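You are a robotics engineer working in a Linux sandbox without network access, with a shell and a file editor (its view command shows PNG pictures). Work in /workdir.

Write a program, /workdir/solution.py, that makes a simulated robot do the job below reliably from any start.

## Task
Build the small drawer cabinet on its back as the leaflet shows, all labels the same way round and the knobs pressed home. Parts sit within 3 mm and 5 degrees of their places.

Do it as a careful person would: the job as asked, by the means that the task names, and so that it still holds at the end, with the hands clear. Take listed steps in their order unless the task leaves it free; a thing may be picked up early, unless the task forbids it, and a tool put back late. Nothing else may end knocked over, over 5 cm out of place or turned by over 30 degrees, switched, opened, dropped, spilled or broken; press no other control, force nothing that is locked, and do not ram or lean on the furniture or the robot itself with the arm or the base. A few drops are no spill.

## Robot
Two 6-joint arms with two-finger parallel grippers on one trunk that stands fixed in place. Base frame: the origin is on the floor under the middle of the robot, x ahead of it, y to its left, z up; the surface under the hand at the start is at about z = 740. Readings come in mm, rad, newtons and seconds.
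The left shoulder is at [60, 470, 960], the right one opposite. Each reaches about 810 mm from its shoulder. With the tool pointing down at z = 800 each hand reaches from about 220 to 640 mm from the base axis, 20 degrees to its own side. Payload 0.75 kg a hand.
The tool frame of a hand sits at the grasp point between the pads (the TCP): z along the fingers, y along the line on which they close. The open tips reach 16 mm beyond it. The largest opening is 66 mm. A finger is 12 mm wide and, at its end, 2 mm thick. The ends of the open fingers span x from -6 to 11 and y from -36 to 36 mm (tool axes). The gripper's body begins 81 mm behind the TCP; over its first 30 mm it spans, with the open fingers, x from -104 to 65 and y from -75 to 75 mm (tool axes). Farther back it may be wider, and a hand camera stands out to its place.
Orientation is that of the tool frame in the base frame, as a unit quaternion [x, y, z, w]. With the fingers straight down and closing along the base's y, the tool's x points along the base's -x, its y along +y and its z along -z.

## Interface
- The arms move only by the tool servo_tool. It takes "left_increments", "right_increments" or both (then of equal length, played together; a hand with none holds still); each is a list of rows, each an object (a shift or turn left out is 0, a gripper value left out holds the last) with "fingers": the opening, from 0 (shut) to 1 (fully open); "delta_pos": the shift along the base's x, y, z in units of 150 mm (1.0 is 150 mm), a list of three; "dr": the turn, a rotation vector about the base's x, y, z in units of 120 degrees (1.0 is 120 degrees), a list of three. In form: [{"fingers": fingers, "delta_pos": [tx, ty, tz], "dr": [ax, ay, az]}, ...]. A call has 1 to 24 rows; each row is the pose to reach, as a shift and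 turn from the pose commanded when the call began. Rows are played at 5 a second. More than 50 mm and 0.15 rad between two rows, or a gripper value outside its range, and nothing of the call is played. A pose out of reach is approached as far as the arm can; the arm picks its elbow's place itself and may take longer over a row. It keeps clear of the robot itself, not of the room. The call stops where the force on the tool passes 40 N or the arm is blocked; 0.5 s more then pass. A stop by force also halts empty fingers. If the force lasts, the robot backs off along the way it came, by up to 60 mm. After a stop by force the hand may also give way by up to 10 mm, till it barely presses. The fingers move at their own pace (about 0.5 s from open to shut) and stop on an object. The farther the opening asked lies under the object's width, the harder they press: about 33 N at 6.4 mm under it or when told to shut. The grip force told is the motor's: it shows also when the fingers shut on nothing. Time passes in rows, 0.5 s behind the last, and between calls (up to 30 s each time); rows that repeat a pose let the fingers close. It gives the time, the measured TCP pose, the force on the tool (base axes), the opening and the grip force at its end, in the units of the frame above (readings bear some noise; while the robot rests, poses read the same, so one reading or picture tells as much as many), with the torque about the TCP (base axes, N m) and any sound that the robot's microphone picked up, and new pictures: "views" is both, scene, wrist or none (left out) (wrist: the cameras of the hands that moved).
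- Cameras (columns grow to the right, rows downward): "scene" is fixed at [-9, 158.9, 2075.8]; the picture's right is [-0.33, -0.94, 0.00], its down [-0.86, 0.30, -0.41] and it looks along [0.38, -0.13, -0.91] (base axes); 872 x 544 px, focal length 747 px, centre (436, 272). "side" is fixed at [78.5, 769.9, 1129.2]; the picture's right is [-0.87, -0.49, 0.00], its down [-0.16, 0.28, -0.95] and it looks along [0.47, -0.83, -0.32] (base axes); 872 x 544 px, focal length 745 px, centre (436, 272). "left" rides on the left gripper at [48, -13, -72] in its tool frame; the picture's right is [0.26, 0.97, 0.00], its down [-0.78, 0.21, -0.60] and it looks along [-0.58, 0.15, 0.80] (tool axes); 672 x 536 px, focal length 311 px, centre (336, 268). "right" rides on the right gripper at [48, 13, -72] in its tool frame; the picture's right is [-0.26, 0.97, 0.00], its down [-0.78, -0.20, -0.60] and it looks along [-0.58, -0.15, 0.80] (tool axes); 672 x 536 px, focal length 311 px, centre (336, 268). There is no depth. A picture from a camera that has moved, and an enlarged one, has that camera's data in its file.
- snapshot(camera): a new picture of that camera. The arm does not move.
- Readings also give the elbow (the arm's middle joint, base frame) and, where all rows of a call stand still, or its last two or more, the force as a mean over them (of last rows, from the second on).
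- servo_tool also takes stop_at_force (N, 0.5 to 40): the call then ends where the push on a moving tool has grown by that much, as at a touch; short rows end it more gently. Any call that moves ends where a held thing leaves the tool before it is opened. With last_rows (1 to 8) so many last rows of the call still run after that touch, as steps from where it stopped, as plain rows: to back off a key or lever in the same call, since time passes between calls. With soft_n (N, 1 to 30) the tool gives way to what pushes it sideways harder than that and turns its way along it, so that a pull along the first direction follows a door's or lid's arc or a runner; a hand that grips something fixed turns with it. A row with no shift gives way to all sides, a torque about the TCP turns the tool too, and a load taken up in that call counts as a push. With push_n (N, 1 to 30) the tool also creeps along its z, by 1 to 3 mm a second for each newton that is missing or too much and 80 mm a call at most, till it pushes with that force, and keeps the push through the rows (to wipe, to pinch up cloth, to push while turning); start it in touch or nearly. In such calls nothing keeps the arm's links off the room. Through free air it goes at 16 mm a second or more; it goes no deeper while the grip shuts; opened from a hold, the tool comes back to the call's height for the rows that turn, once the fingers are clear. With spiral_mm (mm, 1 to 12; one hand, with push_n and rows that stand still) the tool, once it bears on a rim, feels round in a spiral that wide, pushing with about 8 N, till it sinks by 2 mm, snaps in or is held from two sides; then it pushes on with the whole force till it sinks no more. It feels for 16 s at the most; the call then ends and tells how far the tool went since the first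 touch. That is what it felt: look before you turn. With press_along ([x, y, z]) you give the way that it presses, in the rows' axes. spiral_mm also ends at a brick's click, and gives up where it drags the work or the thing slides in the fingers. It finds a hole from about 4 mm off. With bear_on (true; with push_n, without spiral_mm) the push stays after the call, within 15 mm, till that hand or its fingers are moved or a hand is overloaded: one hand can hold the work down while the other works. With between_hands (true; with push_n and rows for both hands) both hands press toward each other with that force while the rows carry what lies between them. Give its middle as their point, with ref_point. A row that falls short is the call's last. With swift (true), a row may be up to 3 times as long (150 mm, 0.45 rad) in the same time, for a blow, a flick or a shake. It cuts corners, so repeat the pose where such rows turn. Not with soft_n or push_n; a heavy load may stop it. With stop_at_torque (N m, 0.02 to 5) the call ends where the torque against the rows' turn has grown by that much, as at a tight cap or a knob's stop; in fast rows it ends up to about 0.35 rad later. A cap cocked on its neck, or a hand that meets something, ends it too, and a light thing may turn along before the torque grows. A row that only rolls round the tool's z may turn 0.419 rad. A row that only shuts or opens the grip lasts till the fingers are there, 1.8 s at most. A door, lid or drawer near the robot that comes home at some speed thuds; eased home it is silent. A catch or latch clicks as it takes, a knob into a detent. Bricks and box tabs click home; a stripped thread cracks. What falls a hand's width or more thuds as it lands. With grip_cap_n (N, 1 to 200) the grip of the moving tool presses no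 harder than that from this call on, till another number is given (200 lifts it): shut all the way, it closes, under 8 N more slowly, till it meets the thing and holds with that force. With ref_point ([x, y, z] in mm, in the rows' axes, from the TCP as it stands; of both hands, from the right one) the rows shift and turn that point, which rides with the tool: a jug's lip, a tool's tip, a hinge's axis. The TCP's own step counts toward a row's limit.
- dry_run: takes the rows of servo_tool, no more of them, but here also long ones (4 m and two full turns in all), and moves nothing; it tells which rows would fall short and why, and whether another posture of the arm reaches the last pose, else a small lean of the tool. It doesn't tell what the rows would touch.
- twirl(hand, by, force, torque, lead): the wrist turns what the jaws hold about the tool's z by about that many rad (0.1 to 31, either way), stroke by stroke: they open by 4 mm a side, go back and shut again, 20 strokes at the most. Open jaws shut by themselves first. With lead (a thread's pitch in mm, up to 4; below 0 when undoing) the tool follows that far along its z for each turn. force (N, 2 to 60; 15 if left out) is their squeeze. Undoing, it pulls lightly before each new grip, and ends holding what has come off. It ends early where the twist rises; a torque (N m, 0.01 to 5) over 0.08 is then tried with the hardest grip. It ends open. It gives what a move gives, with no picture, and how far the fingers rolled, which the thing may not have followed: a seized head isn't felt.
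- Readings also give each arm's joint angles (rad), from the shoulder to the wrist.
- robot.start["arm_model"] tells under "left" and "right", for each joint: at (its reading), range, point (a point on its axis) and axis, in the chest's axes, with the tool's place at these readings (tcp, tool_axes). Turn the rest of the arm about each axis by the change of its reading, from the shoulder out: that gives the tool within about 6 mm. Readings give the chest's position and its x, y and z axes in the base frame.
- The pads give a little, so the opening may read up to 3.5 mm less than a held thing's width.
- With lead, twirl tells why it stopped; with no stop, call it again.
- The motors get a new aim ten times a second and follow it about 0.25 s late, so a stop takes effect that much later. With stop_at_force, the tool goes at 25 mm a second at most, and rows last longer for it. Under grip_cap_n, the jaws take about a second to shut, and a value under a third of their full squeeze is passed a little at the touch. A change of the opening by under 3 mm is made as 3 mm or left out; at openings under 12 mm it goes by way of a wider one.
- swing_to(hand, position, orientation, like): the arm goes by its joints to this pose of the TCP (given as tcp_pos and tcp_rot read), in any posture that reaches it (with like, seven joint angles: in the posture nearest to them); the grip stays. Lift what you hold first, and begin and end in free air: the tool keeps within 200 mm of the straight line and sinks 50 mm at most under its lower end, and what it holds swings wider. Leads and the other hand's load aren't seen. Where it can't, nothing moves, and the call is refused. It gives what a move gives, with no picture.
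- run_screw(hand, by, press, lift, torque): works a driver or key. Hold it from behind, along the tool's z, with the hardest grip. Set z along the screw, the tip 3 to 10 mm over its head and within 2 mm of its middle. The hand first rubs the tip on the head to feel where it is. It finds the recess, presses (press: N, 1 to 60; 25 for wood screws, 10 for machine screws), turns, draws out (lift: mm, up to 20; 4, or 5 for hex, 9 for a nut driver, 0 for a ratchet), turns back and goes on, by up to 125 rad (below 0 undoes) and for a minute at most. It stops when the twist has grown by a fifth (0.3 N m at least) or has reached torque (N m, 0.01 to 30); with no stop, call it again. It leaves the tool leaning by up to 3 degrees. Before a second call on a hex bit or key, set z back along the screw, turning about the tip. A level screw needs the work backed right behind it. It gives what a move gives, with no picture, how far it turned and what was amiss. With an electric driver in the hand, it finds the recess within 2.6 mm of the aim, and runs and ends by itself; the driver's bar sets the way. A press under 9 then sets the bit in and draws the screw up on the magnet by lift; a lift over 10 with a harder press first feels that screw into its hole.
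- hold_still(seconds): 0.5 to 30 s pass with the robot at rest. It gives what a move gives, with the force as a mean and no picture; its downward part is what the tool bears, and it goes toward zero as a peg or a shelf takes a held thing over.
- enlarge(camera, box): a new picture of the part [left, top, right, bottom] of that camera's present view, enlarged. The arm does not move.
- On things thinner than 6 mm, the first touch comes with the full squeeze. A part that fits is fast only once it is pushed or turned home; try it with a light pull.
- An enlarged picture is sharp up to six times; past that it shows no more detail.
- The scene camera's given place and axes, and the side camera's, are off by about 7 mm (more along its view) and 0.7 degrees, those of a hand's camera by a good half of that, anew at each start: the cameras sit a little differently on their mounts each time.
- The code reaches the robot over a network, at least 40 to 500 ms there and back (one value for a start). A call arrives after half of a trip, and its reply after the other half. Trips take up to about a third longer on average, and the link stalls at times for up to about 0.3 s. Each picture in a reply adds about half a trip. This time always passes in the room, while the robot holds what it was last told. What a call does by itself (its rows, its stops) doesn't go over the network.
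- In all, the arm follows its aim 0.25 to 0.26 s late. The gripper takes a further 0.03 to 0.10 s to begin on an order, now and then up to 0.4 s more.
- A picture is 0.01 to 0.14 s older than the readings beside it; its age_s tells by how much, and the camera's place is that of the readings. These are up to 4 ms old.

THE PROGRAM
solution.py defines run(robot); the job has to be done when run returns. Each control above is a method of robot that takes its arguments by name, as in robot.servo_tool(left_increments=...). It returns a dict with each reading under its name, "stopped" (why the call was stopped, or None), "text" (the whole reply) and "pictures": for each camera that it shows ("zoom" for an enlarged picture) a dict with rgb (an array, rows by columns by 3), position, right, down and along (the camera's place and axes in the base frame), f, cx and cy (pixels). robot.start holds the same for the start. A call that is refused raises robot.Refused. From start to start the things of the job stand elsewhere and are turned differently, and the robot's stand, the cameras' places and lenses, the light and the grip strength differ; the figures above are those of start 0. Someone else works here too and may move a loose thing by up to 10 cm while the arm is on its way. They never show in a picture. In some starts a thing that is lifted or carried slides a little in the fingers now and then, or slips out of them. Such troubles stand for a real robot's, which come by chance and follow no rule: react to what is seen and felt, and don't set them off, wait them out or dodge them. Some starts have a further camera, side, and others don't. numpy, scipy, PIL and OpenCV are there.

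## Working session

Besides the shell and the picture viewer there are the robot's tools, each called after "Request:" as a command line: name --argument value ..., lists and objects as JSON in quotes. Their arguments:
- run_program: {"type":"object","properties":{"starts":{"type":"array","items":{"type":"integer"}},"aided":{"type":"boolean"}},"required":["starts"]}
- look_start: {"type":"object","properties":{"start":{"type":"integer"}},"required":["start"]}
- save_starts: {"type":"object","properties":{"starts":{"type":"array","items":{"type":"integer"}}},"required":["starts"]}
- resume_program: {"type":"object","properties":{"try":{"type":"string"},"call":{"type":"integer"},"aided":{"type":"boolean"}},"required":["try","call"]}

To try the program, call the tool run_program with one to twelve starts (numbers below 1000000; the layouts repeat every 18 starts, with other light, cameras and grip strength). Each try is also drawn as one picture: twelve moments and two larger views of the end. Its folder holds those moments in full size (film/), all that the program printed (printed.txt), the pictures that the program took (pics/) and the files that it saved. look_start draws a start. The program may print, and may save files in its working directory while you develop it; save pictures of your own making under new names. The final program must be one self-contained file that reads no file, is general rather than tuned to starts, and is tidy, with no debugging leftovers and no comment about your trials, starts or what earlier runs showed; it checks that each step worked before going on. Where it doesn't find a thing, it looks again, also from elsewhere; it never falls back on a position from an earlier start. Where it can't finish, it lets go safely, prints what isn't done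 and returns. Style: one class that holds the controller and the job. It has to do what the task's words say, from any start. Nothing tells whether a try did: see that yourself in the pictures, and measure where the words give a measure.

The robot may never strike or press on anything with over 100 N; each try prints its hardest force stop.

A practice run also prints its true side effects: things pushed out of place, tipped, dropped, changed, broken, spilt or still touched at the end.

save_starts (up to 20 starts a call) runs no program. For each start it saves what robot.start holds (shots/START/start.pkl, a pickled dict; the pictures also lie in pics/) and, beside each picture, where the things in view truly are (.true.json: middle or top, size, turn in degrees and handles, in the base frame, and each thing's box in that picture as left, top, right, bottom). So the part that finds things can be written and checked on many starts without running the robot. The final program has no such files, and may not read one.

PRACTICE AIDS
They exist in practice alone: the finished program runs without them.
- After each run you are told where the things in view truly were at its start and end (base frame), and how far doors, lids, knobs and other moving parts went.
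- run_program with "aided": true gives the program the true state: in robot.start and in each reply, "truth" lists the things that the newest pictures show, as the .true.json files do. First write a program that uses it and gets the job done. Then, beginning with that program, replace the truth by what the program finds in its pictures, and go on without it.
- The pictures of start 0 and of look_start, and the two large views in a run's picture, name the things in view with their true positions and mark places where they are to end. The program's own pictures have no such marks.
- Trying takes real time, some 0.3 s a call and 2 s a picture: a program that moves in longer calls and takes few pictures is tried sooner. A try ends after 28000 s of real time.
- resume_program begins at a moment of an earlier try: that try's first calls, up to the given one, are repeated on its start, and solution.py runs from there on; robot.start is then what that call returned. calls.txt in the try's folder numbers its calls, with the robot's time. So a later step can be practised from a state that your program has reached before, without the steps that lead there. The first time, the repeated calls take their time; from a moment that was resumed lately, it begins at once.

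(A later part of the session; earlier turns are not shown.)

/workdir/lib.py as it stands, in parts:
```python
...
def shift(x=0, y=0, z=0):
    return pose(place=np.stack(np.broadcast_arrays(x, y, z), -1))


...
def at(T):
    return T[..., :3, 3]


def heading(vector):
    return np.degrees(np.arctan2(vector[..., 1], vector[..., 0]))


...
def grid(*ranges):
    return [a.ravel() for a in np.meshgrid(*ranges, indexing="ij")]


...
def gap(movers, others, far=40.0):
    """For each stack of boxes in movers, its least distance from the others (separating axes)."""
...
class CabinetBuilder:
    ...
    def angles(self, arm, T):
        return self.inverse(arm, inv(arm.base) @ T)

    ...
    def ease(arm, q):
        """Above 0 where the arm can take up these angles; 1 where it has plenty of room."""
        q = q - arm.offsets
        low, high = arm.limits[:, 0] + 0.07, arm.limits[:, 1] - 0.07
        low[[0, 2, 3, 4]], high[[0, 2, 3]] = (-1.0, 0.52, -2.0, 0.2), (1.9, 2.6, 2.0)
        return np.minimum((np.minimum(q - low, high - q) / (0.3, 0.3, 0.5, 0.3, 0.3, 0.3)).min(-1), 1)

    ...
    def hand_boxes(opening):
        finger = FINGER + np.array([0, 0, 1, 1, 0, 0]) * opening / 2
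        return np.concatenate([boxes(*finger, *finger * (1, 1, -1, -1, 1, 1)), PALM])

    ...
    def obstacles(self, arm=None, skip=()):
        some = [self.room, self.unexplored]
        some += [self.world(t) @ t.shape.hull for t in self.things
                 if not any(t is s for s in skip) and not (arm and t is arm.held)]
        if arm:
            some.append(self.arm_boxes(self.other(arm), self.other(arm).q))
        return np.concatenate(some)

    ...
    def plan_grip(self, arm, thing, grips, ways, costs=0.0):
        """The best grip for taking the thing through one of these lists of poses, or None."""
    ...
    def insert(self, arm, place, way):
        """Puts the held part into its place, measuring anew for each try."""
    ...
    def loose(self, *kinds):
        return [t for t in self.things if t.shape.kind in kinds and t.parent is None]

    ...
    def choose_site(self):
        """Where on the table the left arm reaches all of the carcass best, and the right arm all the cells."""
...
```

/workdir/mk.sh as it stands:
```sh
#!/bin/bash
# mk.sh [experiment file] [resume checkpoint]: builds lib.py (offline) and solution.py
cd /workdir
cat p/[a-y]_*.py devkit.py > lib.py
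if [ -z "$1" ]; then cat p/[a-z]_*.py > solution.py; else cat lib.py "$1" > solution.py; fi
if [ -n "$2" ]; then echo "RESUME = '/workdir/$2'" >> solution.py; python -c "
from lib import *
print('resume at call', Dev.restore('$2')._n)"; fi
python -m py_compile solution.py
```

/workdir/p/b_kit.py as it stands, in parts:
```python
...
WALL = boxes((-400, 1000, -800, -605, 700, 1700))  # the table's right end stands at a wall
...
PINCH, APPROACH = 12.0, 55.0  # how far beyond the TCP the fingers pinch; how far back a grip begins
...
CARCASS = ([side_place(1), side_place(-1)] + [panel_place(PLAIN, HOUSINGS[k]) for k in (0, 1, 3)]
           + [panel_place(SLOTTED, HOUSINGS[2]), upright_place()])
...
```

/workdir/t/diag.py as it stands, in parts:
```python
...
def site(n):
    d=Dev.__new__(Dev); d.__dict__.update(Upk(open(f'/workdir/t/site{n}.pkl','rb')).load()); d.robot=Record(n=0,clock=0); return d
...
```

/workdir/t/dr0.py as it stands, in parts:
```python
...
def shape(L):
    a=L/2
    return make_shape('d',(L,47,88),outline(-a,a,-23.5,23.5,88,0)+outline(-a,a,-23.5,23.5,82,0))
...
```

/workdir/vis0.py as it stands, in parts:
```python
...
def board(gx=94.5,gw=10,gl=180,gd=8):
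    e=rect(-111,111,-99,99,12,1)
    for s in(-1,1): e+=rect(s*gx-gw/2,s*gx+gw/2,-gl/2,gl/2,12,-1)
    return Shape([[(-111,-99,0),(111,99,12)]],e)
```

```bash
cd /workdir && cat p/g_job.py p/z_run.py devkit.py t/sim.py tr.py
```

```text
    # ------------------------------------------------------------------------ the survey

    def survey(self):
        """Finds everything on the table. What was not looked at stays out of bounds."""
        rack_views = []
        while not self.rack:
            if len(rack_views) > 8:
                raise Setback("the rack of panels is not to be found")
            rack_views += self.look_round(self.left, [(470, 230)] * 3)
            self.find_rack(rack_views[-3:])
        views = self.look_round(self.right, TRAY_SIDE)
        for spots in [(600, -150), (600, -50), (600, 50)], [(680, -100), (680, 0), (680, 100)], []:
            leaflet = self.find_leaflet(self.album + rack_views + views)
            if leaflet.match > 0.7 and leaflet.shown > 300:
                self.add_thing("leaflet", LEAFLET, leaflet.local)
                self.unexplored = self.unexplored[:1]
                break
            views += self.look_round(self.right, spots)
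        self.find_drawers(views)
        tray = self.find_tray(self.album + views)
        if tray.match < 0.6:
            raise Setback("the tray is not to be found")
        self.tray = self.add_thing("tray", TRAY, tray.local)
        self.table_edge = self.find_table_edge(self.album + views)
        self.find_knobs(views)
        self.unexplored, self.album = boxes((at(self.rack.local)[0] + 130, 1000, 200, 900, TABLE, TABLE + 125)), []

    def loose(self, *kinds):
        return [t for t in self.things if t.shape.kind in kinds and t.parent is None]

    def forget(self, things):
        self.things = [t for t in self.things if not any(t is gone for gone in things)]

    def find_drawers(self, views):
        """Finds the drawers that are not in the cabinet, adding views where these leave doubt."""
        self.forget(self.loose("drawer"))
        for colour, shape, _, _ in sorted(DRAWERS, key=lambda row: ("blue", "red", "green", "yellow", "wide").index(row[0])):
            if any(t.name == colour + " drawer" for t in self.things):
                continue
            for spots in (), WHOLE_TABLE[:3], WHOLE_TABLE[3:], None:
                trial = self.find_drawer(shape, colour, views, LOOSE_AREA)
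                if trial and trial.match > 0.75 and trial.score > 150 and trial.lead > 30:
                    self.add_thing(colour + " drawer", shape, trial.local)
                    break
                if spots is None:
                    print(f"The {colour} drawer is not to be found.")
                    break
                views += self.look_round(self.right, ([apply(trial.local, 44 * Z)[0, :2]] * 3 if trial else []) + list(spots))

    def find_knobs(self, views):
        """Finds the knobs that are not in the cabinet. One that seems to lie about gets a look from near."""
        self.forget(self.loose("knob"))
        for T in self.find_standing_knobs(views):
            self.add_thing("knob", KNOB, T)
        missing = len(HOLES) - sum(t.shape is KNOB for t in self.things)
        for T in self.find_lying_knobs(views, LOOSE_AREA)[:missing + 3] if missing > 0 else []:
            view = self.look(self.right, apply(T @ KNOB.hull, CUBE * 1.5) + 8 * Z, elevations=(65, 75, 88),
                             distances=(170, 210, 260), cost=lambda qs, cameras: 0.01 * norm(at(cameras) - at(T) - 150 * Z))
            knob = self.node(T, shape=KNOB)
            if view and self.refit(view, knob) and knob.match > 0.72:
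                self.add_thing("knob", KNOB, knob.local)
                missing -= 1
                if not missing:
                    break

    def survey_loose(self):
        """Looks anew for the drawers and knobs, which may have been moved."""
        kept, self.unexplored = self.unexplored, boxes((180, 1000, -900, 900, TABLE, TABLE + 125))
        try:
            views = self.look_round(self.right, TRAY_SIDE)
            self.find_drawers(views)
            self.find_knobs(views)
        finally:
            self.unexplored = kept

    # ------------------------------------------------------------------------ making room

    def free_spots(self, thing, rests, angles, reserved):
        """Poses in which the thing can rest on the table or on the tray, clear of everything else."""
        x, y, angle = grid(np.arange(self.table_edge + 25, 660, 20), np.arange(-560, 0, 20), angles)
        poses = (flat(x, y, self.floor(np.c_[x, y, 0 * x]), angle)[:, None] @ rests).reshape(-1, 4, 4)
        hulls = poses @ thing.shape.hull
        corners = apply(grown(hulls, 8), CUBE)
        level = (self.floor(corners.reshape(-1, 3)).reshape(-1, 8) > TABLE).all(1)
        level |= gap(hulls[:, None], self.tray.local @ TRAY.hull) > 15
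        others = np.concatenate([ROBOT_BODY, WALL, self.obstacles(skip=[thing, self.tray])[len(self.room):], reserved])
        room = gap(hulls[:, None], others)
        usable = level & (room > 18) & (corners[..., 0].min(1) > self.table_edge + 5)
        return poses[usable], (norm(at(poses)[:, :2] - (430, -300)) / 400 - room / 60)[usable]

    def set_down(self, arm, T):
        self.bring(arm, shift(z=10) @ T)
        self.carry(arm, shift(z=-0.5) @ T, stride=2, free=False)
        thing = arm.held
        self.let_go(arm)
        thing.local = T

    def lay_anew(self, thing, reserved=np.zeros((0, 4, 4))):
        """Moves a drawer or knob to a free spot, standing or lying so that it can be taken up for its place."""
        if thing.shape is KNOB:
            families, goals = KNOB_CARRYING_GRIPS, [(KNOB_LYING, range(140, 221, 20))]
        else:
            # Failing upright, it rests on an end or on its closed side, from where one more move stands it up.
            a = thing.shape.size[0] / 2
            halfway = [shift(z=a) @ turn(Y, 90), shift(z=a) @ turn(Y, -90), shift(z=23.5) @ turn(X, 90)] @ shift(z=-44)
            families, goals = drawer_carrying_grips(thing.shape), [(np.eye(4), range(0, 360, 30)), (halfway, range(0, 360, 45))]
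        for rests, angles in goals:
            spots, costs = self.free_spots(thing, rests, angles, reserved)
            costs += 0.3 * self.random.random(len(costs))
            ways = shift(z=np.array([25, 0])) @ spots[:, None]
            plan = self.best_of(self.plan_grip(arm, thing, grips, ways, costs) for arm in self.arms for grips in families)
            if plan:
                self.take(plan)
                self.lift(plan.arm, 40)
                return self.set_down(plan.arm, spots[plan.way])
        raise Setback(f"no way to take hold of the {thing.name}")

    def fixtures(self):
        return np.concatenate([ROBOT_BODY] + [t.local @ t.shape.hull for t in self.loose("rack", "tray", "leaflet")])

    def drag_way(self, site):
        """Poses along which the board slides to the site without meeting anything fixed, or None."""
        start = self.board.local @ turn(Z, 180 * (site[:3, 0] @ self.board.local[:3, 0] < 0))
        needed = min(gap(start @ BOARD.hull[None], self.fixtures())[0] - 1, 8)
        for attempt in range(300):
            via = between(start, site, self.random.uniform(0.2, 0.8))
            via = via @ flat(*self.random.normal(size=2) * min(attempt, 60), 0, self.random.normal() * min(attempt / 3, 25))
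            way = np.concatenate([between(start, via, np.arange(6) / 6), between(via, site, np.arange(7) / 6)])
            if gap(way[:, None] @ BOARD.hull, self.fixtures()).min() >= needed and at(way)[:, 0].min() > self.table_edge + 55:
                return way @ inv(start) @ self.board.local
        return None

    def choose_site(self):
        """Where on the table the left arm reaches all of the carcass best, and the right arm all the cells."""
        x, y, angle = grid(range(310, 460, 12), range(-130, 80, 12), range(0, 360, 10))
        sites = np.concatenate([self.board.local @ turn(Z, np.array([0, 180])), flat(x, y, TABLE, angle)])
        overhang = self.table_edge - apply(sites @ BOARD.hull, CUBE)[..., 0].min(1)
        usable = (gap(sites[:, None] @ BOARD.hull, self.fixtures()) > 14) & (overhang < 45) & (at(sites)[:, 0] > self.table_edge + 65)
        sites, merits = sites[usable], []
        for arm, places in (self.left, CARCASS), (self.right, CELLS):
            for place in places:
                some = place.grips.few
                tools = np.array([way.poses[[0, -2]] for way in place.ways])[:, None] @ place.grips.poses[some, None]
                ease = self.ease(arm, self.angles(arm, sites[:, None, None, None] @ tools)).min(-1)
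                merits.append((2 * np.minimum(ease, 0.6) + 3 * np.minimum(ease, 0.1) - place.grips.cost[some]).max((1, 2)))
        turned = abs(wrap(heading(sites[:, :3, 0]) - heading(self.board.local[:3, 0]), 180))
        merit = (np.min(merits, 0) + np.mean(merits, 0) - turned / 300 - np.maximum(overhang[usable], 0) / 150
                 + 0.15 * sites[:, 0, 1])
        return next((site for site in sites[np.argsort(-merit)[:40]] if self.drag_way(site) is not None), self.board.local)

    def locate_board(self):
        points = apply(self.board.local @ shift(z=1), BOARD.points[::8])
        for arm in self.right, self.left, self.right:
            view = self.look(arm, points, elevations=(60, 75, 88), distances=(260, 320), share=0.6,
                             cost=lambda qs, cameras: 0.3 * abs(qs - arm.q).sum(1) + self.random.random(len(qs)))
            last = flat(*at(self.board.local)[:2], TABLE, heading(self.board.local[:3, 0]))
            for T in [last] + self.search_board(view) if view else []:
                self.board.local = T @ turn(Z, 180 * (T[:3, 0] @ last[:3, 0] < 0))
                try:
                    return self.find_cabinet(view)
                except Setback:
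                    self.board.local = last
        raise Setback("the board is not to be found")

    def drag_board(self, way):
        """Pinches the board's rim beside a groove and slides it along the way, or as much of it as one grip allows."""
        for count in 13, 9, 6, 4:
            plan = self.best_of(self.plan_grip(arm, self.board, BOARD_GRIPS, [way[:count]]) for arm in self.arms)
            if plan:
                break
        else:
            raise Setback("no way to take hold of the board")
        arm = plan.arm
        self.take(plan)
        height = shift(z=at(self.world(self.board))[2] - TABLE)
        self.carry(arm, *height @ way[1:count], stride=4, free=False)
        for _ in range(2):
            lag = (at(way[count - 1]) - at(self.world(self.board))) * (1, 1, 0)
            self.glide(arm, pose(place=np.clip(lag, -15, 15)) @ self.tool_at(arm, arm.aim), stride=3, free=False)
        self.glide(arm, arm.tool.local, free=False)
        self.let_go(arm)
        arm.fingers = FULL_OPENING
        self.locate_board()

    def place_board(self):
        """Takes one step toward having the board at its site. Tells whether it is there."""
        if self.site is None:
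            self.site = self.choose_site()
        if self.site[:3, 0] @ self.board.local[:3, 0] < 0:
            self.board.local = self.board.local @ turn(Z, 180)
        there = norm(apply(self.site @ BOARD.hull, CUBE) - apply(self.board.local @ BOARD.hull, CUBE)).max() < 13
        way = self.board.local[None] if there else self.drag_way(self.site)
        if way is None:
            self.site = None
            raise Setback("no way to slide the board")
        swept = (way[:, None] @ BOARD.hull)[:, 0]
        for thing in self.loose("drawer", "knob"):
            standing = thing.shape is KNOB and thing.local[2, 2] > 0.99
            if not standing and gap(thing.local @ thing.shape.hull[None], swept)[0] < (3 if there else 10):
                self.lay_anew(thing, swept)
                return False
        if not there:
            self.drag_board(way)
        return there

    # ------------------------------------------------------------------------ the job

    def candidates(self, place):
        return [t for t in self.loose(place.shape.kind) if t.name == place.name]

    def plan_mounting(self, place):
        ways = self.board.local @ np.array([way.poses for way in place.ways])
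        plans = []
        for thing in self.candidates(place):
            grips = LYING_KNOB_GRIPS if thing.shape is KNOB and thing.local[2, 2] < 0.99 else place.grips
            if grips is not LYING_KNOB_GRIPS or gap(thing.local @ KNOB.hull[None], self.tray.local @ TRAY.hull)[0] > 3 or at(thing.local)[2] > TABLE + TRAY_TOP:
                plans += [self.plan_grip(arm, thing, grips, ways, place.costs) for arm in self.arms]
        plan = self.best_of(plans)
        if plan:
            plan.place = place
        return plan

    def mount_one(self, places):
        """Takes one step toward filling these places. Tells whether all are filled."""
        places = [place for place in places if not any(place is done for done in self.done)]
        if not places:
            return True
        plan = next((arm.grip for arm in self.arms if arm.held), None)
        if plan is None:
            plan = next(filter(None, map(self.plan_mounting, places)), None)
            if plan is None:
                things = [thing for place in places for thing in self.candidates(place)]
                if not things or things[0].shape.kind not in ("drawer", "knob"):
                    raise Setback(f"no {places[0].name} can be taken up")
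                self.lay_anew(things[self.setbacks % len(things)])
                return False
            self.take(plan)
            self.lift(plan.arm, 60)
        (self.insert_knob if plan.place.shape is KNOB else self.insert)(plan.arm, plan.place, plan.place.ways[plan.way])
        self.done.append(plan.place)
        return False

    def recover(self):
        """Gets the hands into free air, and looks anew at whatever may have moved."""
        for arm in self.arms:
            if not arm.in_step:
                self.resync(arm)
            if arm.held and not (self.grips_it(arm) and hasattr(arm.grip, "place")):
                self.let_go(arm)
            elif arm.held:
                self.lift(arm, 100, stride=4, free=False)
            elif self.clearance(arm, arm.q[None])[0] < 20:
                self.set_fingers(arm, max(arm.opening, arm.grip.opening if arm.grip else 0))
                self.glide(arm, arm.tool.local @ shift(z=-40), free=False)
            arm.fingers = 0 if arm.held else FULL_OPENING
        if not any(arm.held for arm in self.arms):
            self.locate_board()
            self.survey_loose()

    def persist(self, step, *arguments):
        """Repeats a step until it tells that it is through; after a setback it looks again and goes on."""
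        self.setbacks = 0
        for _ in range(40):
            try:
                if step(*arguments):
                    return
            except Setback as setback:
                print(f"Setback: {setback}.")
                self.setbacks += 1
                if self.setbacks > 4:
                    raise
                self.recover()
        raise Setback("the work does not get on")

    def build(self):
        try:
            self.calibrate()
            self.survey()
            self.persist(self.place_board)
            for places in CARCASS[:2], CARCASS[2:5], CARCASS[5:6], CARCASS[6:], CELLS, HOLES:
                self.persist(self.mount_one, places)
        except Setback as setback:
            print(f"Stopped: {setback}.")
        for arm in self.arms:
            self.park(arm)

def run(robot):
    CabinetBuilder(robot).build()


# ============================================================================ DEV ONLY
import pickle, time, os, traceback, glob
np.set_printoptions(precision=2, suppress=True, linewidth=200)
class Spy:
    def __init__(s, robot, n=0):
        s.r, s.start, s.Refused, s.n, s.log, s.truth, s.clock = robot, robot.start, robot.Refused, n, [], {}, 0
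        s.note(robot.start)
    def note(s, r):
        s.clock = r.get('clock', s.clock)
        if r.get('truth'): s.truth = r['truth']
    def __getattr__(s, name):
        def call(**kw):
            s.n += 1
            r = getattr(s.r, name)(**kw); s.note(r)
            s.log.append(dict(n=s.n, name=name, r={k: v for k, v in r.items() if k not in ('pictures', 'arm_model')}))
            if r.get('stopped'): print(f'[{s.n}] STOPPED', r['stopped'])
            for line in r['text'].split('\n'):
                if line.strip() and line.split(':')[0] not in r and 'picture' not in line and not r.get('stopped'): print(f'[{s.n}] text:', line[:200])
            return r
        return call
def strip(v):
    d = dict(vars(v)); d.pop('smooth', None); d['rgb'] = cv2.imencode('.png', d['rgb'])[1]; d['local'] = d['local'] if d['parent'] is None else d['parent'].local @ d['local']; d['parent'] = None; return d
def unstrip(d):
    v = Record(**d); v.rgb = cv2.imdecode(d['rgb'], 1); v.smooth = cv2.GaussianBlur(v.rgb.astype(np.float32), (0, 0), 0.7); return v
def montage(name, ims, nc=2, sc=1.0):
    ims = [cv2.resize(i, None, fx=sc, fy=sc, interpolation=cv2.INTER_AREA) if sc != 1 else i for i in ims]
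    h = max(i.shape[0] for i in ims); w = max(i.shape[1] for i in ims); W = np.zeros((h * ((len(ims) + nc - 1) // nc), w * nc, 3), np.uint8)
    for k, i in enumerate(ims): W[(k // nc) * h:(k // nc) * h + i.shape[0], (k % nc) * w:(k % nc) * w + i.shape[1]] = i
    cv2.imwrite(name, W[..., ::-1])
SHAPES = {k: v for k, v in list(globals().items()) if isinstance(v, Record) and hasattr(v, 'hull')}
class Pk(pickle.Pickler):
    def persistent_id(s, o):
        for k, v in SHAPES.items():
            if o is v: return ('shape', k)
    def reducer_override(s, o):
        return NotImplemented
class Upk(pickle.Unpickler):
    def persistent_load(s, p): return SHAPES[p[1]]
class Dev(CabinetBuilder):
    def say(s, *a): print(f'[{s.robot.n} t={s.robot.clock:.0f} cpu={time.process_time():.0f}]', *a, flush=True)
    def play(s, arm, path, *a, **k):
        q0=arm.q; r=CabinetBuilder.play(s, arm, path, *a, **k)
        s.robot.log[-1]['m']=dict(arm=arm.name,sent=arm.sent,read=arm.q-arm.offsets,q0=q0-arm.offsets,slack=arm.slack,aim=arm.aim-arm.offsets,held=bool(arm.held))
        return r
    def checkpoint(s, name, **extra):
        d = {k: v for k, v in vars(s).items() if k != 'robot'}; d['_n'] = s.robot.n; d['_x'] = extra; d['_truth'] = s.robot.truth
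        with open(f'ck_{name}.pkl', 'wb') as f: Pk(f).dump(d)
        s.say('checkpoint', name)
    @classmethod
    def restore(cls, path, robot=None):
        s = cls.__new__(cls); s.__dict__.update(Upk(open(path, 'rb')).load())
        s.robot = Spy(robot, s._n) if robot else Record(n=0, clock=0)
        if not (abs(s.room - WALL).max((1, 2)) < 1).any(): s.room = np.concatenate([s.room, WALL])
        return s
    def draw(s, view, things=None, scale=1, screens=False):
        im = cv2.resize(view.rgb, None, fx=scale, fy=scale, interpolation=cv2.INTER_CUBIC)
        things = s.things if things is None else things
        solid = np.concatenate([s.world(t, view) @ t.shape.solid for t in list(s.things) + list(things)] + [view.screens])
        for t in things:
            e = s.edge_samples(view, t, solid, 3)
            if e:
                ok = (abs(e.place[:, 3]) < 1.3) & (e.weight[:, 3] > 0)
                for p, o in zip(s.project(view.lens, s.world(view), e.points), ok):
                    cv2.circle(im, tuple(int(((c + .5) * scale - .5) * 16) for c in p), 14, (255, 0, 255) if o else (0, 255, 255), -1, cv2.LINE_AA, 4)
        if screens:
            for box in apply(inv(s.world(view)) @ view.screens, CUBE):
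                if box[:, 2].min() > 3:
                    p = box @ view.lens.T; cv2.polylines(im, [cv2.convexHull((p[:, :2] / p[:, 2:] * scale).astype(np.int32))], True, (255, 128, 0), 1)
        return im
def run(robot):
    d = Dev.restore(RESUME, robot) if RESUME else Dev(Spy(robot))
    try: experiment(d)
    except Exception: traceback.print_exc(); d.say('FAILED'); d.checkpoint('fail')
    pickle.dump(d.robot.log, open('log.pkl', 'wb'))
RESUME = None
import sys; sys.path.insert(0,'/workdir')
from tr import *
class Sim(Dev):
    def play(s,arm,path,fingers=None,**k):
        arm.q=arm.aim=path[-1]; arm.sent=s.order(arm,arm.q); arm.tool.local=s.tool_at(arm,arm.q); arm.in_step=True
        if fingers is not None: arm.fingers=fingers
        arm.opening=arm.fingers if arm.fingers>0 else arm.grip.width
    def resync(s,arm): arm.in_step=True
    def shoot(s,*a): return Record(local=np.eye(4),parent=None)
    def refit(s,*a): return True
    def fit(s,*a,**k): pass
    def find_cabinet(s,*a): pass
    def fit_held(s,*a): pass
    def misplacement(s,v,t): t.local=t.home; return 0
    def locate_board(s): s.board.local=flat(*at(s.board.local)[:2],TABLE,heading(s.board.local[:3,0]))
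    def survey_loose(s): pass
    def press_home(s,*a): return True
    def push(s,arm,p,f,T): s.glide(arm,T)
    def loaded(s,arm,poses,*a): return poses
    def views_of(s,arm,points,count,**o):
        v,c=Dev.views_of(s,arm,points,count,**o)
        if len(v)<2: print(f'<{len(v)} views>',end=' ')
        return v,c
    def take(s,g):
        lean=np.degrees(np.arccos(-(s.world(g.thing)@g.pose)[2,2]))
        print(f"{g.thing.name[:6].strip()}{'' if hasattr(g,'place') else '*'}:{g.arm.name[0]}{g.merit:.1f}/{lean:.0f}",end=' '); Dev.take(s,g)
    def set_down(s,arm,T): print(f'->({T[0,3]:.0f},{T[1,3]:.0f})',end=' '); Dev.set_down(s,arm,T)
for n in (map(int,sys.argv[1:]) if len(sys.argv)>1 else STARTS):
    d=Sim.__new__(Sim); d.__dict__.update(Upk(open(f'/workdir/t/site{n}.pkl','rb')).load()); d.robot=Record(n=0,clock=0); t0=time.time()
    d.room=np.concatenate([d.room,WALL]); d.site=d.choose_site()
    for a in d.arms: a.grip=None
    print(n,at(d.site)[:2].round(),round(heading(d.site[:3,0])),f'{time.time()-t0:.0f}s',end=' ')
    d.calibrate=d.survey=lambda:None
    d.build(); print(f'{time.time()-t0:.0f}s',flush=True)
from lib import *
import json
def truth(n):
    T={}
    for f in glob.glob(f'/workdir/shots/{n%18}/pics/*.true.json'):
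        for t in json.load(open(f))['things']: T[(t['name'],tuple(t['centre']))]=t
    return list(T.values())
def load(n):
    d=Dev.restore(glob.glob(f'/workdir/runs/01[56]_start{n}/ck_survey.pkl')[0]); d.V={k:[unstrip(v) for v in vs] for k,vs in d._x.items()}; d._x=None
    for k,vs in d.V.items():
        for i,v in enumerate(vs): v.arm=d.left if k=='left' or k=='cal' and abs(at(d.tool_at(d.left,v.told+d.left.offsets)@d.left.mount)-at(v.local)).max()<1 else d.right; v.hands={a.name:a.tool.local for a in d.arms}
    for a in d.arms: d.learn_table_colour(a,[v for v in d.V['cal'] if v.arm is a])
    d.off=at(d.board.local)-[t for t in truth(n) if 'board' in t['name']][0]['centre']; d.off[2]=0
    return d
STARTS=[0,1,2,4,6,8,10,12,13,14,15,17]
def load2(n):
    d=load(n); d.things=d.things[:1]
    K={'rack':RACK,'side':SIDE,'plain panel':PLAIN,'slotted panel':SLOTTED,'upright':UPRIGHT,'leaflet':LEAFLET,'tray':TRAY,'drawer':DRAWER}
    for name,kind,T in pickle.load(open(f'/workdir/t/things{n}.pkl','rb'))[1:]: d.add_thing(name,WIDE_DRAWER if name=='wide' else K[kind],T)
    return d
```

```bash
cd /workdir && ./mk.sh x/e13.py && (timeout 550 python t/sim.py 0 1 2 4 6 8 > t/simA.txt 2>&1 & timeout 550 python t/sim.py 10 12 13 14 15 17 > t/simB.txt 2>&1; wait; cat t/simA.txt t/simB.txt); cat t/diag.py; cat x/e15.py | head -60
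```

```text
0 [370.  14.] -100 5s knob*:r1.9/0 ->(408,-376) board*:r1.2/15 side:l1.7/25 side:l2.3/0 plain:l2.3/0 plain:l2.3/5 plain:l1.5/15 slotte:l2.2/10 uprigh:l2.2/5 wide d:r1.8/5 green:r1.5/15 blue d:r1.8/0 yellow:r1.8/5 red dr*:r2.9/0 ->(437,-280) red dr:r1.4/20 knob:r2.2/0 knob:r2.0/15 knob:r2.2/0 knob:r1.7/30 knob*:r2.4/0 ->(428,-284) knob:r1.3/46 11s
1 [322. -58.] -10 4s board*:r1.6/15 side:l1.6/25 side:l2.3/5 plain:r0.2/40 plain:l1.7/20 <1 views> plain:l2.1/5 slotte:l2.2/10 uprigh:l2.2/5 wide d:r1.9/1 green:r1.9/1 blue d:r1.9/1 red dr:r1.9/0 yellow:r1.8/0 knob:r2.1/15 knob:r2.0/15 knob:r1.8/15 knob:r1.5/30 knob:r1.5/30 13s
2 [334. -22.] -100 5s board*:r-0.1/25 board*:r1.6/15 side:l1.1/30 side:l2.3/0 plain:l2.3/5 plain:l2.3/10 plain:l1.5/15 slotte:l2.1/15 uprigh:l2.1/5 wide d:r0.1/20 Setback: no clear way for the right arm.
green:r1.6/1 blue d:r1.9/0 red dr:r1.5/10 yellow:r1.9/0 knob:r2.2/0 knob:r2.1/15 knob:r2.1/15 knob:r2.1/15 knob*:r2.3/0 ->(442,-307) knob:r1.4/46 11s
4 [358.  26.] -90 4s board*:l1.1/15 side:l1.6/20 side:l2.3/2 plain:l2.3/0 plain:l2.3/0 plain:l2.0/10 slotte:l2.2/0 uprigh:l2.2/5 wide d:r1.8/5 green:r1.5/20 blue d:r1.8/0 yellow:r1.8/5 red dr*:r2.6/23 ->(437,-300) red dr:r1.3/25 knob:r2.3/0 knob:r1.9/15 knob:r2.2/0 knob:r1.6/30 knob*:r2.0/0 ->(408,-316) knob*:r2.4/0 ->(428,-304) knob:r1.1/46 10s
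/workdir/t/sim.py:25: RuntimeWarning: invalid value encountered in arccos
  lean=np.degrees(np.arccos(-(s.world(g.thing)@g.pose)[2,2]))
6 [370.  14.] -100 4s board*:r1.0/25 board*:r2.2/nan side:l1.7/20 side:l2.3/0 plain:l2.3/0 plain:l2.3/5 plain:l1.6/15 slotte:l2.2/10 uprigh:l2.2/5 wide d:r1.8/5 green:r1.5/20 blue d:r1.8/0 red dr:r-0.1/35 yellow:r1.8/5 knob:r2.2/0 knob:r2.0/15 knob:r2.2/0 knob:r1.7/30 knob:r2.0/15 11s
8 [358.  26.] -90 5s yellow*:r1.8/29 ->(377,-220) board*:r2.2/0 side:l1.7/25 side:l2.3/0 plain:l2.3/0 plain:l2.3/0 plain:l2.0/15 slotte:l2.2/5 uprigh:l2.2/5 wide d:r1.8/0 green:r1.5/20 blue d:r1.8/0 yellow:r1.7/5 red dr*:r2.9/0 ->(437,-300) red dr:r1.3/25 knob:r2.2/0 knob:r1.9/15 knob:r2.2/0 knob*:r2.1/0 ->(428,-296) knob*:r2.4/0 ->(428,-300) knob:r0.3/30 knob*:r0.7/20 ->(428,-300) knob:r0.3/30 12s
10 [382. -34.] -100 3s yellow*:r1.2/13 ->(513,-280) board*:r2.1/0 side:l0.3/35 side:l2.2/5 plain:l2.2/10 plain:l2.2/15 Setback: no plain panel can be taken up.
Setback: no plain panel can be taken up.
Setback: no plain panel can be taken up.
Setback: no plain panel can be taken up.
Setback: no plain panel can be taken up.
Stopped: no plain panel can be taken up.
7s
12 [370. -22.] -100 3s yellow*:r2.3/13 ->(477,-520) board*:r2.1/0 side:l0.8/30 side:l2.3/5 plain:l2.3/5 plain:l2.2/15 plain:l0.7/25 slotte:l2.1/20 uprigh:l2.0/10 wide d:r0.4/10 green:r1.7/14 blue d:r1.8/5 yellow:r1.9/0 red dr*:r0.8/38 ->(457,-320) red dr:r1.5/15 knob:r2.3/0 knob:r2.1/15 knob:r2.3/0 knob:r2.0/15 knob:r2.3/0 9s
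13 [370.  14.] -100 5s yellow*:r1.6/29 ->(377,-520) board*:r1.7/15 side:l1.7/25 side:l2.3/0 plain:l2.3/0 plain:l2.3/5 plain:l1.5/15 slotte:l2.2/10 uprigh:l2.2/5 wide d:r1.2/0 green:r1.5/20 blue d:r0.8/0 yellow:r1.4/10 Setback: no way to take hold of the red drawer.
Setback: no way to take hold of the red drawer.
Setback: no way to take hold of the red drawer.
Setback: no way to take hold of the red drawer.
Setback: no way to take hold of the red drawer.
Stopped: no way to take hold of the red drawer.
13s
14 [334. -10.] -110 6s board*:r1.6/0 side:l1.9/15 side:l2.3/0 plain:l2.3/0 plain:l2.3/5 plain:l1.1/20 slotte:l2.2/10 uprigh:l2.2/5 wide d:r0.6/10 green:r1.2/5 blue d:r1.9/1 yellow:r1.9/0 red dr*:r2.7/20 ->(438,-309) red dr*:r2.8/20 ->(429,-300) red dr:r1.7/15 knob:r2.3/0 knob:r2.1/15 knob:r2.1/0 knob:r2.1/15 knob:r2.1/15 14s
15 [370.  14.] -100 4s yellow*:r2.5/0 ->(413,-220) board*:r1.9/0 side:l1.7/25 side:l2.3/0 plain:l2.3/0 plain:l2.3/5 plain:l1.5/15 slotte:l2.2/10 uprigh:l2.2/5 wide d:r1.8/5 green:r1.5/15 blue d:r1.8/0 yellow:r1.8/5 red dr*:r2.9/0 ->(433,-300) red dr:r1.4/20 knob:r2.2/0 knob:r2.0/15 knob:r2.2/0 knob:r1.6/30 knob*:r1.9/0 ->(442,-307) knob:r1.4/46 10s
17 [358.   2.] -100 3s board*:l1.2/25 side:l1.6/25 side:l2.3/0 plain:l2.3/0 plain:l2.3/5 plain:l1.5/15 slotte:l2.2/10 uprigh:l2.2/5 wide d:r1.8/0 green:r1.6/15 blue d:r1.8/0 red dr:r1.4/16 yellow:r1.8/5 knob:r2.3/0 knob:r2.1/15 knob:r2.3/0 knob:r1.7/30 knob:r2.1/15 8s
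import sys; sys.path.insert(0,'/workdir')
from tr import *
def site(n):
    d=Dev.__new__(Dev); d.__dict__.update(Upk(open(f'/workdir/t/site{n}.pkl','rb')).load()); d.robot=Record(n=0,clock=0); return d
def diag(d,thing,grips,arm=None):
    arm=arm or d.right
    starts,hand=d.world(thing)@grips.poses,d.hand_boxes(grips.opening)
    E=d.ease(arm,d.angles(arm,np.array([starts,starts@shift(z=-APPROACH),shift(z=40)@starts])))
    R={'own':gap(starts[:,None]@hand,d.world(thing)@thing.shape.solid),'room':gap(starts[:,None]@hand,d.room)}
    for k,t in enumerate(d.things):
        if t is not thing:
            g=gap(starts[:,None]@hand,d.world(t)@t.shape.hull)
            if g.min()<5: R[t.name+str(k)]=g
    room=np.min(list(R.values()),0); e=E.min(0)
    print(thing.name,at(thing.local).round(),'x',thing.local[:3,0],'z',thing.local[:3,2],len(e),'reach',(e>0).sum(),'room',(room>1.5).sum())
    for k in np.argsort(-np.minimum(e*20,room-1.5))[:3]: print('   ',at(starts[k]).round(),starts[k,:3,2],E[:,k],{n:round(float(g[k]),1) for n,g in R.items() if g[k]<8})
if __name__=='__main__':
    for n in (14,6):
        d=site(n); d.things=[t for t in d.things if t.shape.kind!='drawer' or 'red' in t.name]; t=d.loose('drawer')[0]
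        for g in drawer_carrying_grips(DRAWER): diag(d,t,g)
    for n in (4,8,2):
        d=site(n); d.things=[t for t in d.things if t.shape.kind!='drawer']
        for t in d.loose('knob'):
            if t.local[2,2]<.9: diag(d,t,KNOB_CARRYING_GRIPS)
    for n in (2,12): d=site(n); diag(d,[t for t in d.things if 'wide' in t.name][0],CELLS[0].grips)
D6=np.array([1,1,1,57.3,57.3,57.3])
def experiment(d):
    L,R=d.left,d.right; ims=[]
    for n,(t,dr) in enumerate(zip(d.knobs[::-1],d.drawers.values())):
        g=pinches([0],[0],19,18,32,tolerance=0.7); g.poses=(turn(Z,np.arange(0,360,20))@g.poses[0]); g.cost=np.zeros(18)
        ways=[d.world(dr)@flat(0,0,82,a)@shift(z=np.array([30,0])) for a in range(0,360,20)]
        grip,w,merit=d.plan_grip(R,t,g,ways)
        before=t.local; v=d.take(R,t,grip)
        d.say('knob',n,round(merit,2),'open',R.opening,round(t.match,2),(at(inv(before)@d.world(t))).round(1))
        d.glide(R,shift(z=30)@R.tool.local)
        H=ways[w][1]
        d.travel(R,d.angles(R,shift(z=35)@H@inv(t.local))); d.carry(R,shift(z=18)@H,stride=3)
        v=d.shoot(R); b0,t0,r0=d.board.local,t.local,dr.local
        d.fit([v],d.cabinet(),[(d.board,freedom(3,.01,1,.002))])
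        z=d.shoot(R,apply(d.world(dr),CUBE*(30,30,10)+92*Z))
        d.fit([v,z],[dr],[(dr,freedom(1.5,.005,.5,.002))],FINE)
        ring_=d.node(np.eye(4),t,shape=KNOB); d.fit([z],[ring_],[(ring_,freedom(2,.001,.5))],hiding=[])
        ims.append(d.draw(z,[dr,ring_]))
        d.say('  board',(untwist(inv(b0)@d.board.local)*D6).round(1),'drawer',(untwist(inv(r0)@dr.local)*D6).round(1),round(dr.match,2),'ring',at(t.local@ring_.local)-at(t.local),round(ring_.match,2))
        H=pose(H[:3,:3],apply(d.world(dr),82*Z)[0])
        d.carry(R,shift(z=11)@H,stride=2); d.settle(R,shift(z=11)@H@inv(t.local),apply(t.local,0*Z),0.5,2.5)
        def push(f,z=0):
            r=d.glide(R,d.loaded(R,shift(z=z)@H@inv(t.local),at(H),-f*Z),stride=2,free=False)
            return f"{f}:{(at(d.world(t))-at(H)).round(1)}/{-0+r['right_contact_force'][2]:.0f}"
        d.say('  ',push(0,4),push(0.5),push(2))
        ims.append(d.shoot(R,apply(d.world(dr),CUBE*(30,30,10)+92*Z)).rgb)
        try: d.say('  ',*[push(f) for f in (5,9,13,17,21,25)])
        except Setback as e: d.say(e)
        ims.append(d.shoot(R,apply(d.world(dr),CUBE*(30,30,10)+92*Z)).rgb)
        d.say('  back',push(0))
        d.let_go(R,32,dr); t.local=shift(z=82)
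        if n==0: d.checkpoint('knob0')
    montage('e2.png',ims,6,0.45)
    d.checkpoint('knobs')
```

```bash
cd /workdir && cat > t/dg10.py <<'E'
import sys; sys.path.insert(0,'/workdir'); sys.path.insert(0,'/workdir/t')
from diag import *
for n in (10,1,12,2):
    d=site(n); d.room=np.concatenate([d.room,WALL]); s=d.choose_site(); d.board.local=s
    print(n,at(s).round(),heading(s[:3,0]),'rack',at(d.rack.local).round(),heading(d.rack.local[:3,0]).round(),'edge',d.table_edge,'tray',at(d.tray.local).round())
    for t in d.things:
        if t.shape.kind in('side','plain panel','slotted panel','upright'):
            row=[]
            for p in CARCASS:
                if p.shape is t.shape:
                    ways=s@np.array([w.poses for w in p.ways])
                    for a in d.arms:
                        pl=d.plan_grip(a,t,p.grips,ways)
                        row.append(f'{a.name[0]}{pl.merit:.1f}' if pl else '-')
            print('   ',t.name,at(t.local).round(),row)
E
python t/dg10.py
```

```text
10 [382. -34. 740.] -100.0 rack [527. 216. 741.] -1.0 edge 304.0 tray [ 508. -364.  740.]
    plain panel [526. 108. 748.] ['l1.6', '-', 'l1.5', '-', '-', '-']
    side [526. 144. 748.] ['l0.3', '-', 'l2.2', '-']
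    slotted panel [526. 180. 749.] ['l0.1', '-']
    plain panel [527. 216. 749.] ['l2.0', '-', 'l1.9', '-', '-', '-']
    upright [527. 252. 749.] ['l0.7', '-']
    side [528. 286. 749.] ['l0.3', '-', 'l2.3', '-']
    plain panel [528. 325. 749.] ['l1.7', '-', 'l1.5', '-', '-', '-']
1 [322. -58. 740.] -10.000000000000002 rack [430. 178. 739.] -5.0 edge 200.0 tray [ 409. -395.  740.]
    plain panel [420.  71. 748.] ['-', '-', '-', '-', 'l1.7', '-']
    side [423. 106. 748.] ['-', '-', 'l2.3', '-']
    slotted panel [426. 142. 748.] ['l1.5', '-']
    plain panel [429. 178. 748.] ['-', '-', 'l1.2', '-', 'l2.1', '-']
    upright [433. 215. 748.] ['l1.8', '-']
    side [436. 251. 747.] ['l1.6', '-', 'l2.3', '-']
    plain panel [439. 285. 747.] ['-', '-', '-', '-', 'l1.9', '-']
12 [370. -22. 740.] -100.0 rack [513. 226. 738.] -0.0 edge 292.0 tray [ 511. -351.  740.]
    plain panel [513. 118. 746.] ['l1.7', '-', 'l1.6', '-', '-', '-']
    side [514. 153. 746.] ['l0.8', '-', 'l2.3', '-']
    slotted panel [513. 190. 746.] ['l1.1', '-']
    plain panel [514. 225. 747.] ['l2.1', '-', 'l2.0', '-', 'l0.7', '-']
    upright [513. 262. 747.] ['l0.8', '-']
    side [511. 298. 749.] ['l0.8', '-', 'l2.3', '-']
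    plain panel [513. 334. 747.] ['l1.6', '-', 'l1.4', '-', '-', '-']
2 [334. -22. 740.] -100.0 rack [467. 227. 740.] -5.0 edge 248.0 tray [ 461. -345.  740.]
    plain panel [458. 119. 747.] ['l1.9', '-', 'l1.8', '-', '-', '-']
    side [462. 155. 747.] ['l1.1', '-', 'l2.3', '-']
    slotted panel [464. 191. 748.] ['l1.5', '-']
    plain panel [467. 227. 748.] ['l2.1', '-', 'l2.1', '-', 'l1.5', '-']
    upright [470. 263. 748.] ['l1.7', '-']
    side [473. 299. 748.] ['l1.1', '-', 'l2.3', '-']
    plain panel [476. 335. 748.] ['l1.8', '-', 'l1.7', '-', '-', '-']
```

```bash
cd /workdir && cat > t/dg10.py <<'E'
import sys; sys.path.insert(0,'/workdir'); sys.path.insert(0,'/workdir/t')
from diag import *
d=site(10); d.room=np.concatenate([d.room,WALL]); s=d.choose_site(); d.board.local=s; arm=d.left
p=CARCASS[4]; ways=s@np.array([w.poses for w in p.ways]); g=p.grips
for t in d.loose('plain panel'):
    starts=t.local@g.poses
    e0=d.ease(arm,d.angles(arm,np.array([starts,starts@shift(z=-APPROACH),shift(z=40)@starts]))).min(0)
    hand=d.hand_boxes(g.opening); room=gap(starts[:,None]@hand,d.obstacles(skip=[t])); own=gap(starts[:,None]@hand,t.local@t.shape.solid)
    ends=ways[:,None]@g.poses[:,None]; E=d.ease(arm,d.angles(arm,ends)); e1=E.min(-1)
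    x,lean,h=grid(range(-40,41,10),range(-45,46,5),(0,180))
    print(at(t.local).round(),'pick ok',((e0>0)&(room>1.5)&(own>1.5)).sum(),'place ok',(e1>0).sum(1))
    for k in np.argsort(-e1.max(0))[:6]: print('   ',x[k],lean[k],h[k],e1[:,k].round(2),'pick',e0[k].round(2),room[k].round(1),own[k].round(1), E[e1[:,k].argmax(),k].round(1))
E
python t/dg10.py
```

```text
[526. 108. 748.] pick ok 22 place ok [46  6  6 46]
    -40 -45 0 [ 0.95  0.16 -0.59 -1.1 ] pick 1.0 -7.5 8.1 [1.  1.  1.  1.  1.  1.  1.  1.  1.  1.  0.9]
    40 45 180 [-1.1  -0.59  0.16  0.95] pick -0.72 -7.4 8.1 [1.  1.  1.  1.  1.  1.  1.  1.  1.  1.  0.9]
    40 45 0 [-1.12 -0.59  0.11  0.94] pick -0.73 -7.4 8.1 [1.  1.  1.  1.  1.  0.9 1.  1.  1.  1.  0.9]
    -40 -45 180 [ 0.94  0.11 -0.59 -1.12] pick 1.0 -7.5 8.1 [1.  1.  1.  1.  1.  0.9 1.  1.  1.  1.  0.9]
    -30 -45 0 [ 0.89  0.12 -0.59 -1.1 ] pick 1.0 -7.5 8.1 [1.  1.  1.  1.  1.  0.9 1.  1.  1.  1.  0.9]
    30 45 180 [-1.1  -0.59  0.12  0.89] pick -0.71 -7.4 8.1 [1.  1.  1.  1.  1.  0.9 1.  1.  1.  1.  0.9]
[527. 216. 749.] pick ok 127 place ok [46  6  6 46]
    -40 -45 0 [ 0.95  0.16 -0.59 -1.1 ] pick 0.92 -5.3 8.1 [1.  1.  1.  1.  1.  1.  1.  1.  1.  1.  0.9]
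    40 45 180 [-1.1  -0.59  0.16  0.95] pick -0.89 -37.5 8.1 [1.  1.  1.  1.  1.  1.  1.  1.  1.  1.  0.9]
    40 45 0 [-1.12 -0.59  0.11  0.94] pick -0.91 -32.4 8.1 [1.  1.  1.  1.  1.  0.9 1.  1.  1.  1.  0.9]
    -40 -45 180 [ 0.94  0.11 -0.59 -1.12] pick 0.96 -5.2 8.1 [1.  1.  1.  1.  1.  0.9 1.  1.  1.  1.  0.9]
    -30 -45 0 [ 0.89  0.12 -0.59 -1.1 ] pick 0.98 -5.3 8.1 [1.  1.  1.  1.  1.  0.9 1.  1.  1.  1.  0.9]
    30 45 180 [-1.1  -0.59  0.12  0.89] pick -0.89 -37.6 8.1 [1.  1.  1.  1.  1.  0.9 1.  1.  1.  1.  0.9]
[528. 325. 749.] pick ok 54 place ok [46  6  6 46]
    -40 -45 0 [ 0.95  0.16 -0.59 -1.1 ] pick 0.09 -7.0 8.1 [1.  1.  1.  1.  1.  1.  1.  1.  1.  1.  0.9]
    40 45 180 [-1.1  -0.59  0.16  0.95] pick -1.06 -52.6 8.1 [1.  1.  1.  1.  1.  1.  1.  1.  1.  1.  0.9]
    40 45 0 [-1.12 -0.59  0.11  0.94] pick -1.08 -31.8 8.1 [1.  1.  1.  1.  1.  0.9 1.  1.  1.  1.  0.9]
    -40 -45 180 [ 0.94  0.11 -0.59 -1.12] pick 0.26 -7.0 8.1 [1.  1.  1.  1.  1.  0.9 1.  1.  1.  1.  0.9]
    -30 -45 0 [ 0.89  0.12 -0.59 -1.1 ] pick 0.16 -7.0 8.1 [1.  1.  1.  1.  1.  0.9 1.  1.  1.  1.  0.9]
    30 45 180 [-1.1  -0.59  0.12  0.89] pick -1.06 -52.5 8.1 [1.  1.  1.  1.  1.  0.9 1.  1.  1.  1.  0.9]
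```

```bash
cd /workdir && cat >> t/dg10.py <<'E'
    ok=(e0>0)&(room>1.5)&(own>1.5)
    print('  best among ok')
    for k in np.argsort(-np.where(ok,e1.max(0),-9))[:5]: print('   ',x[k],lean[k],h[k],e1[:,k].round(2),'pick',e0[k].round(2),room[k].round(1),own[k].round(1), E[e1[:,k].argmax(),k].round(1), d.angles(arm,ends[e1[:,k].argmax(),k,-1]))
print(arm.limits)
E
python t/dg10.py | grep -A5 'among'; python t/dg10.py | tail -6
```

```text
  best among ok
    -30 -5 0 [-0.58 -0.58 -0.58 -0.58] pick 0.94 2.2 8.1 [-0.6 -0.6 -0.6 -0.6 -0.6 -0.6 -0.6 -0.6 -0.6 -0.6 -0.6] [0.85 1.26 0.2  0.06 1.65 2.25]
    -30 -5 180 [-0.58 -0.58 -0.58 -0.58] pick 0.85 2.4 8.1 [-0.6 -0.6 -0.6 -0.6 -0.6 -0.6 -0.6 -0.6 -0.6 -0.6 -0.6] [ 0.86  1.26  0.2   0.06  1.65 -0.88]
    -30 0 0 [-0.58 -0.58 -0.58 -0.58] pick 0.59 3.5 8.1 [-0.6 -0.6 -0.6 -0.6 -0.6 -0.6 -0.6 -0.6 -0.6 -0.6 -0.6] [ 0.87  1.26  0.2  -0.01  1.7   2.27]
    -30 0 180 [-0.58 -0.58 -0.58 -0.58] pick 0.46 3.5 8.1 [-0.6 -0.6 -0.6 -0.6 -0.6 -0.6 -0.6 -0.6 -0.6 -0.6 -0.6] [ 0.88  1.26  0.2  -0.01  1.7  -0.87]
    -30 5 0 [-0.58 -0.58 -0.58 -0.58] pick 0.08 2.4 8.1 [-0.6 -0.6 -0.6 -0.6 -0.6 -0.6 -0.6 -0.6 -0.6 -0.6 -0.6] [ 0.89  1.26  0.2  -0.08  1.76  2.28]
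--
  best among ok
    40 0 180 [-0.58 -0.58 -0.58 -0.58] pick 0.39 5.9 8.1 [-0.6 -0.6 -0.6 -0.6 -0.6 -0.6 -0.6 -0.6 -0.6 -0.6 -0.6] [ 0.96  1.27  0.2  -0.01  1.69 -0.79]
    40 0 0 [-0.58 -0.58 -0.58 -0.58] pick 0.54 5.9 8.1 [-0.6 -0.6 -0.6 -0.6 -0.6 -0.6 -0.6 -0.6 -0.6 -0.6 -0.6] [ 0.95  1.27  0.2  -0.01  1.69  2.35]
    -30 -20 0 [-0.58 -0.58 -0.58 -0.58] pick 1.0 2.8 8.1 [ 0.9  1.   0.7  0.7 -0.  -0.6 -0.2 -0.6 -0.6 -0.6  0.2] [0.78 1.07 0.6  0.29 1.29 2.12]
    -30 -20 180 [-0.58 -0.58 -0.58 -0.58] pick 1.0 3.8 8.1 [ 0.7  0.9  0.6  0.6 -0.3 -0.6 -0.6 -0.6 -0.6 -0.6  0.1] [ 0.79  1.1   0.53  0.28  1.33 -1.  ]
    -30 -15 0 [-0.58 -0.58 -0.58 -0.58] pick 1.0 5.3 8.1 [ 0.5  0.7  0.3  0.3 -0.6 -0.6 -0.6 -0.6 -0.6 -0.6 -0.3] [0.8  1.19 0.35 0.2  1.46 2.19]
--
  best among ok
    40 5 180 [-0.58 -0.58 -0.58 -0.58] pick 0.74 1.8 8.1 [-0.6 -0.6 -0.6 -0.6 -0.6 -0.6 -0.6 -0.6 -0.6 -0.6 -0.6] [ 0.98  1.27  0.2  -0.07  1.75 -0.78]
    40 5 0 [-0.58 -0.58 -0.58 -0.58] pick 0.49 2.1 8.1 [-0.6 -0.6 -0.6 -0.6 -0.6 -0.6 -0.6 -0.6 -0.6 -0.6 -0.6] [ 0.97  1.27  0.2  -0.07  1.75  2.36]
    40 0 180 [-0.58 -0.58 -0.58 -0.58] pick 1.0 3.9 8.1 [-0.6 -0.6 -0.6 -0.6 -0.6 -0.6 -0.6 -0.6 -0.6 -0.6 -0.6] [ 0.96  1.27  0.2  -0.01  1.69 -0.79]
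    -30 -5 0 [-0.58 -0.58 -0.58 -0.58] pick 0.78 1.8 8.1 [-0.6 -0.6 -0.6 -0.6 -0.6 -0.6 -0.6 -0.6 -0.6 -0.6 -0.6] [0.85 1.26 0.2  0.06 1.65 2.25]
    -30 -5 180 [-0.58 -0.58 -0.58 -0.58] pick 1.0 2.0 8.1 [-0.6 -0.6 -0.6 -0.6 -0.6 -0.6 -0.6 -0.6 -0.6 -0.6 -0.6] [ 0.86  1.26  0.2   0.06  1.65 -0.88]
[[-3.05  3.05]
 [-1.82  1.22]
 [ 0.03  3.11]
 [-3.05  3.05]
 [-1.83  2.2 ]
 [-3.05  3.05]]
```

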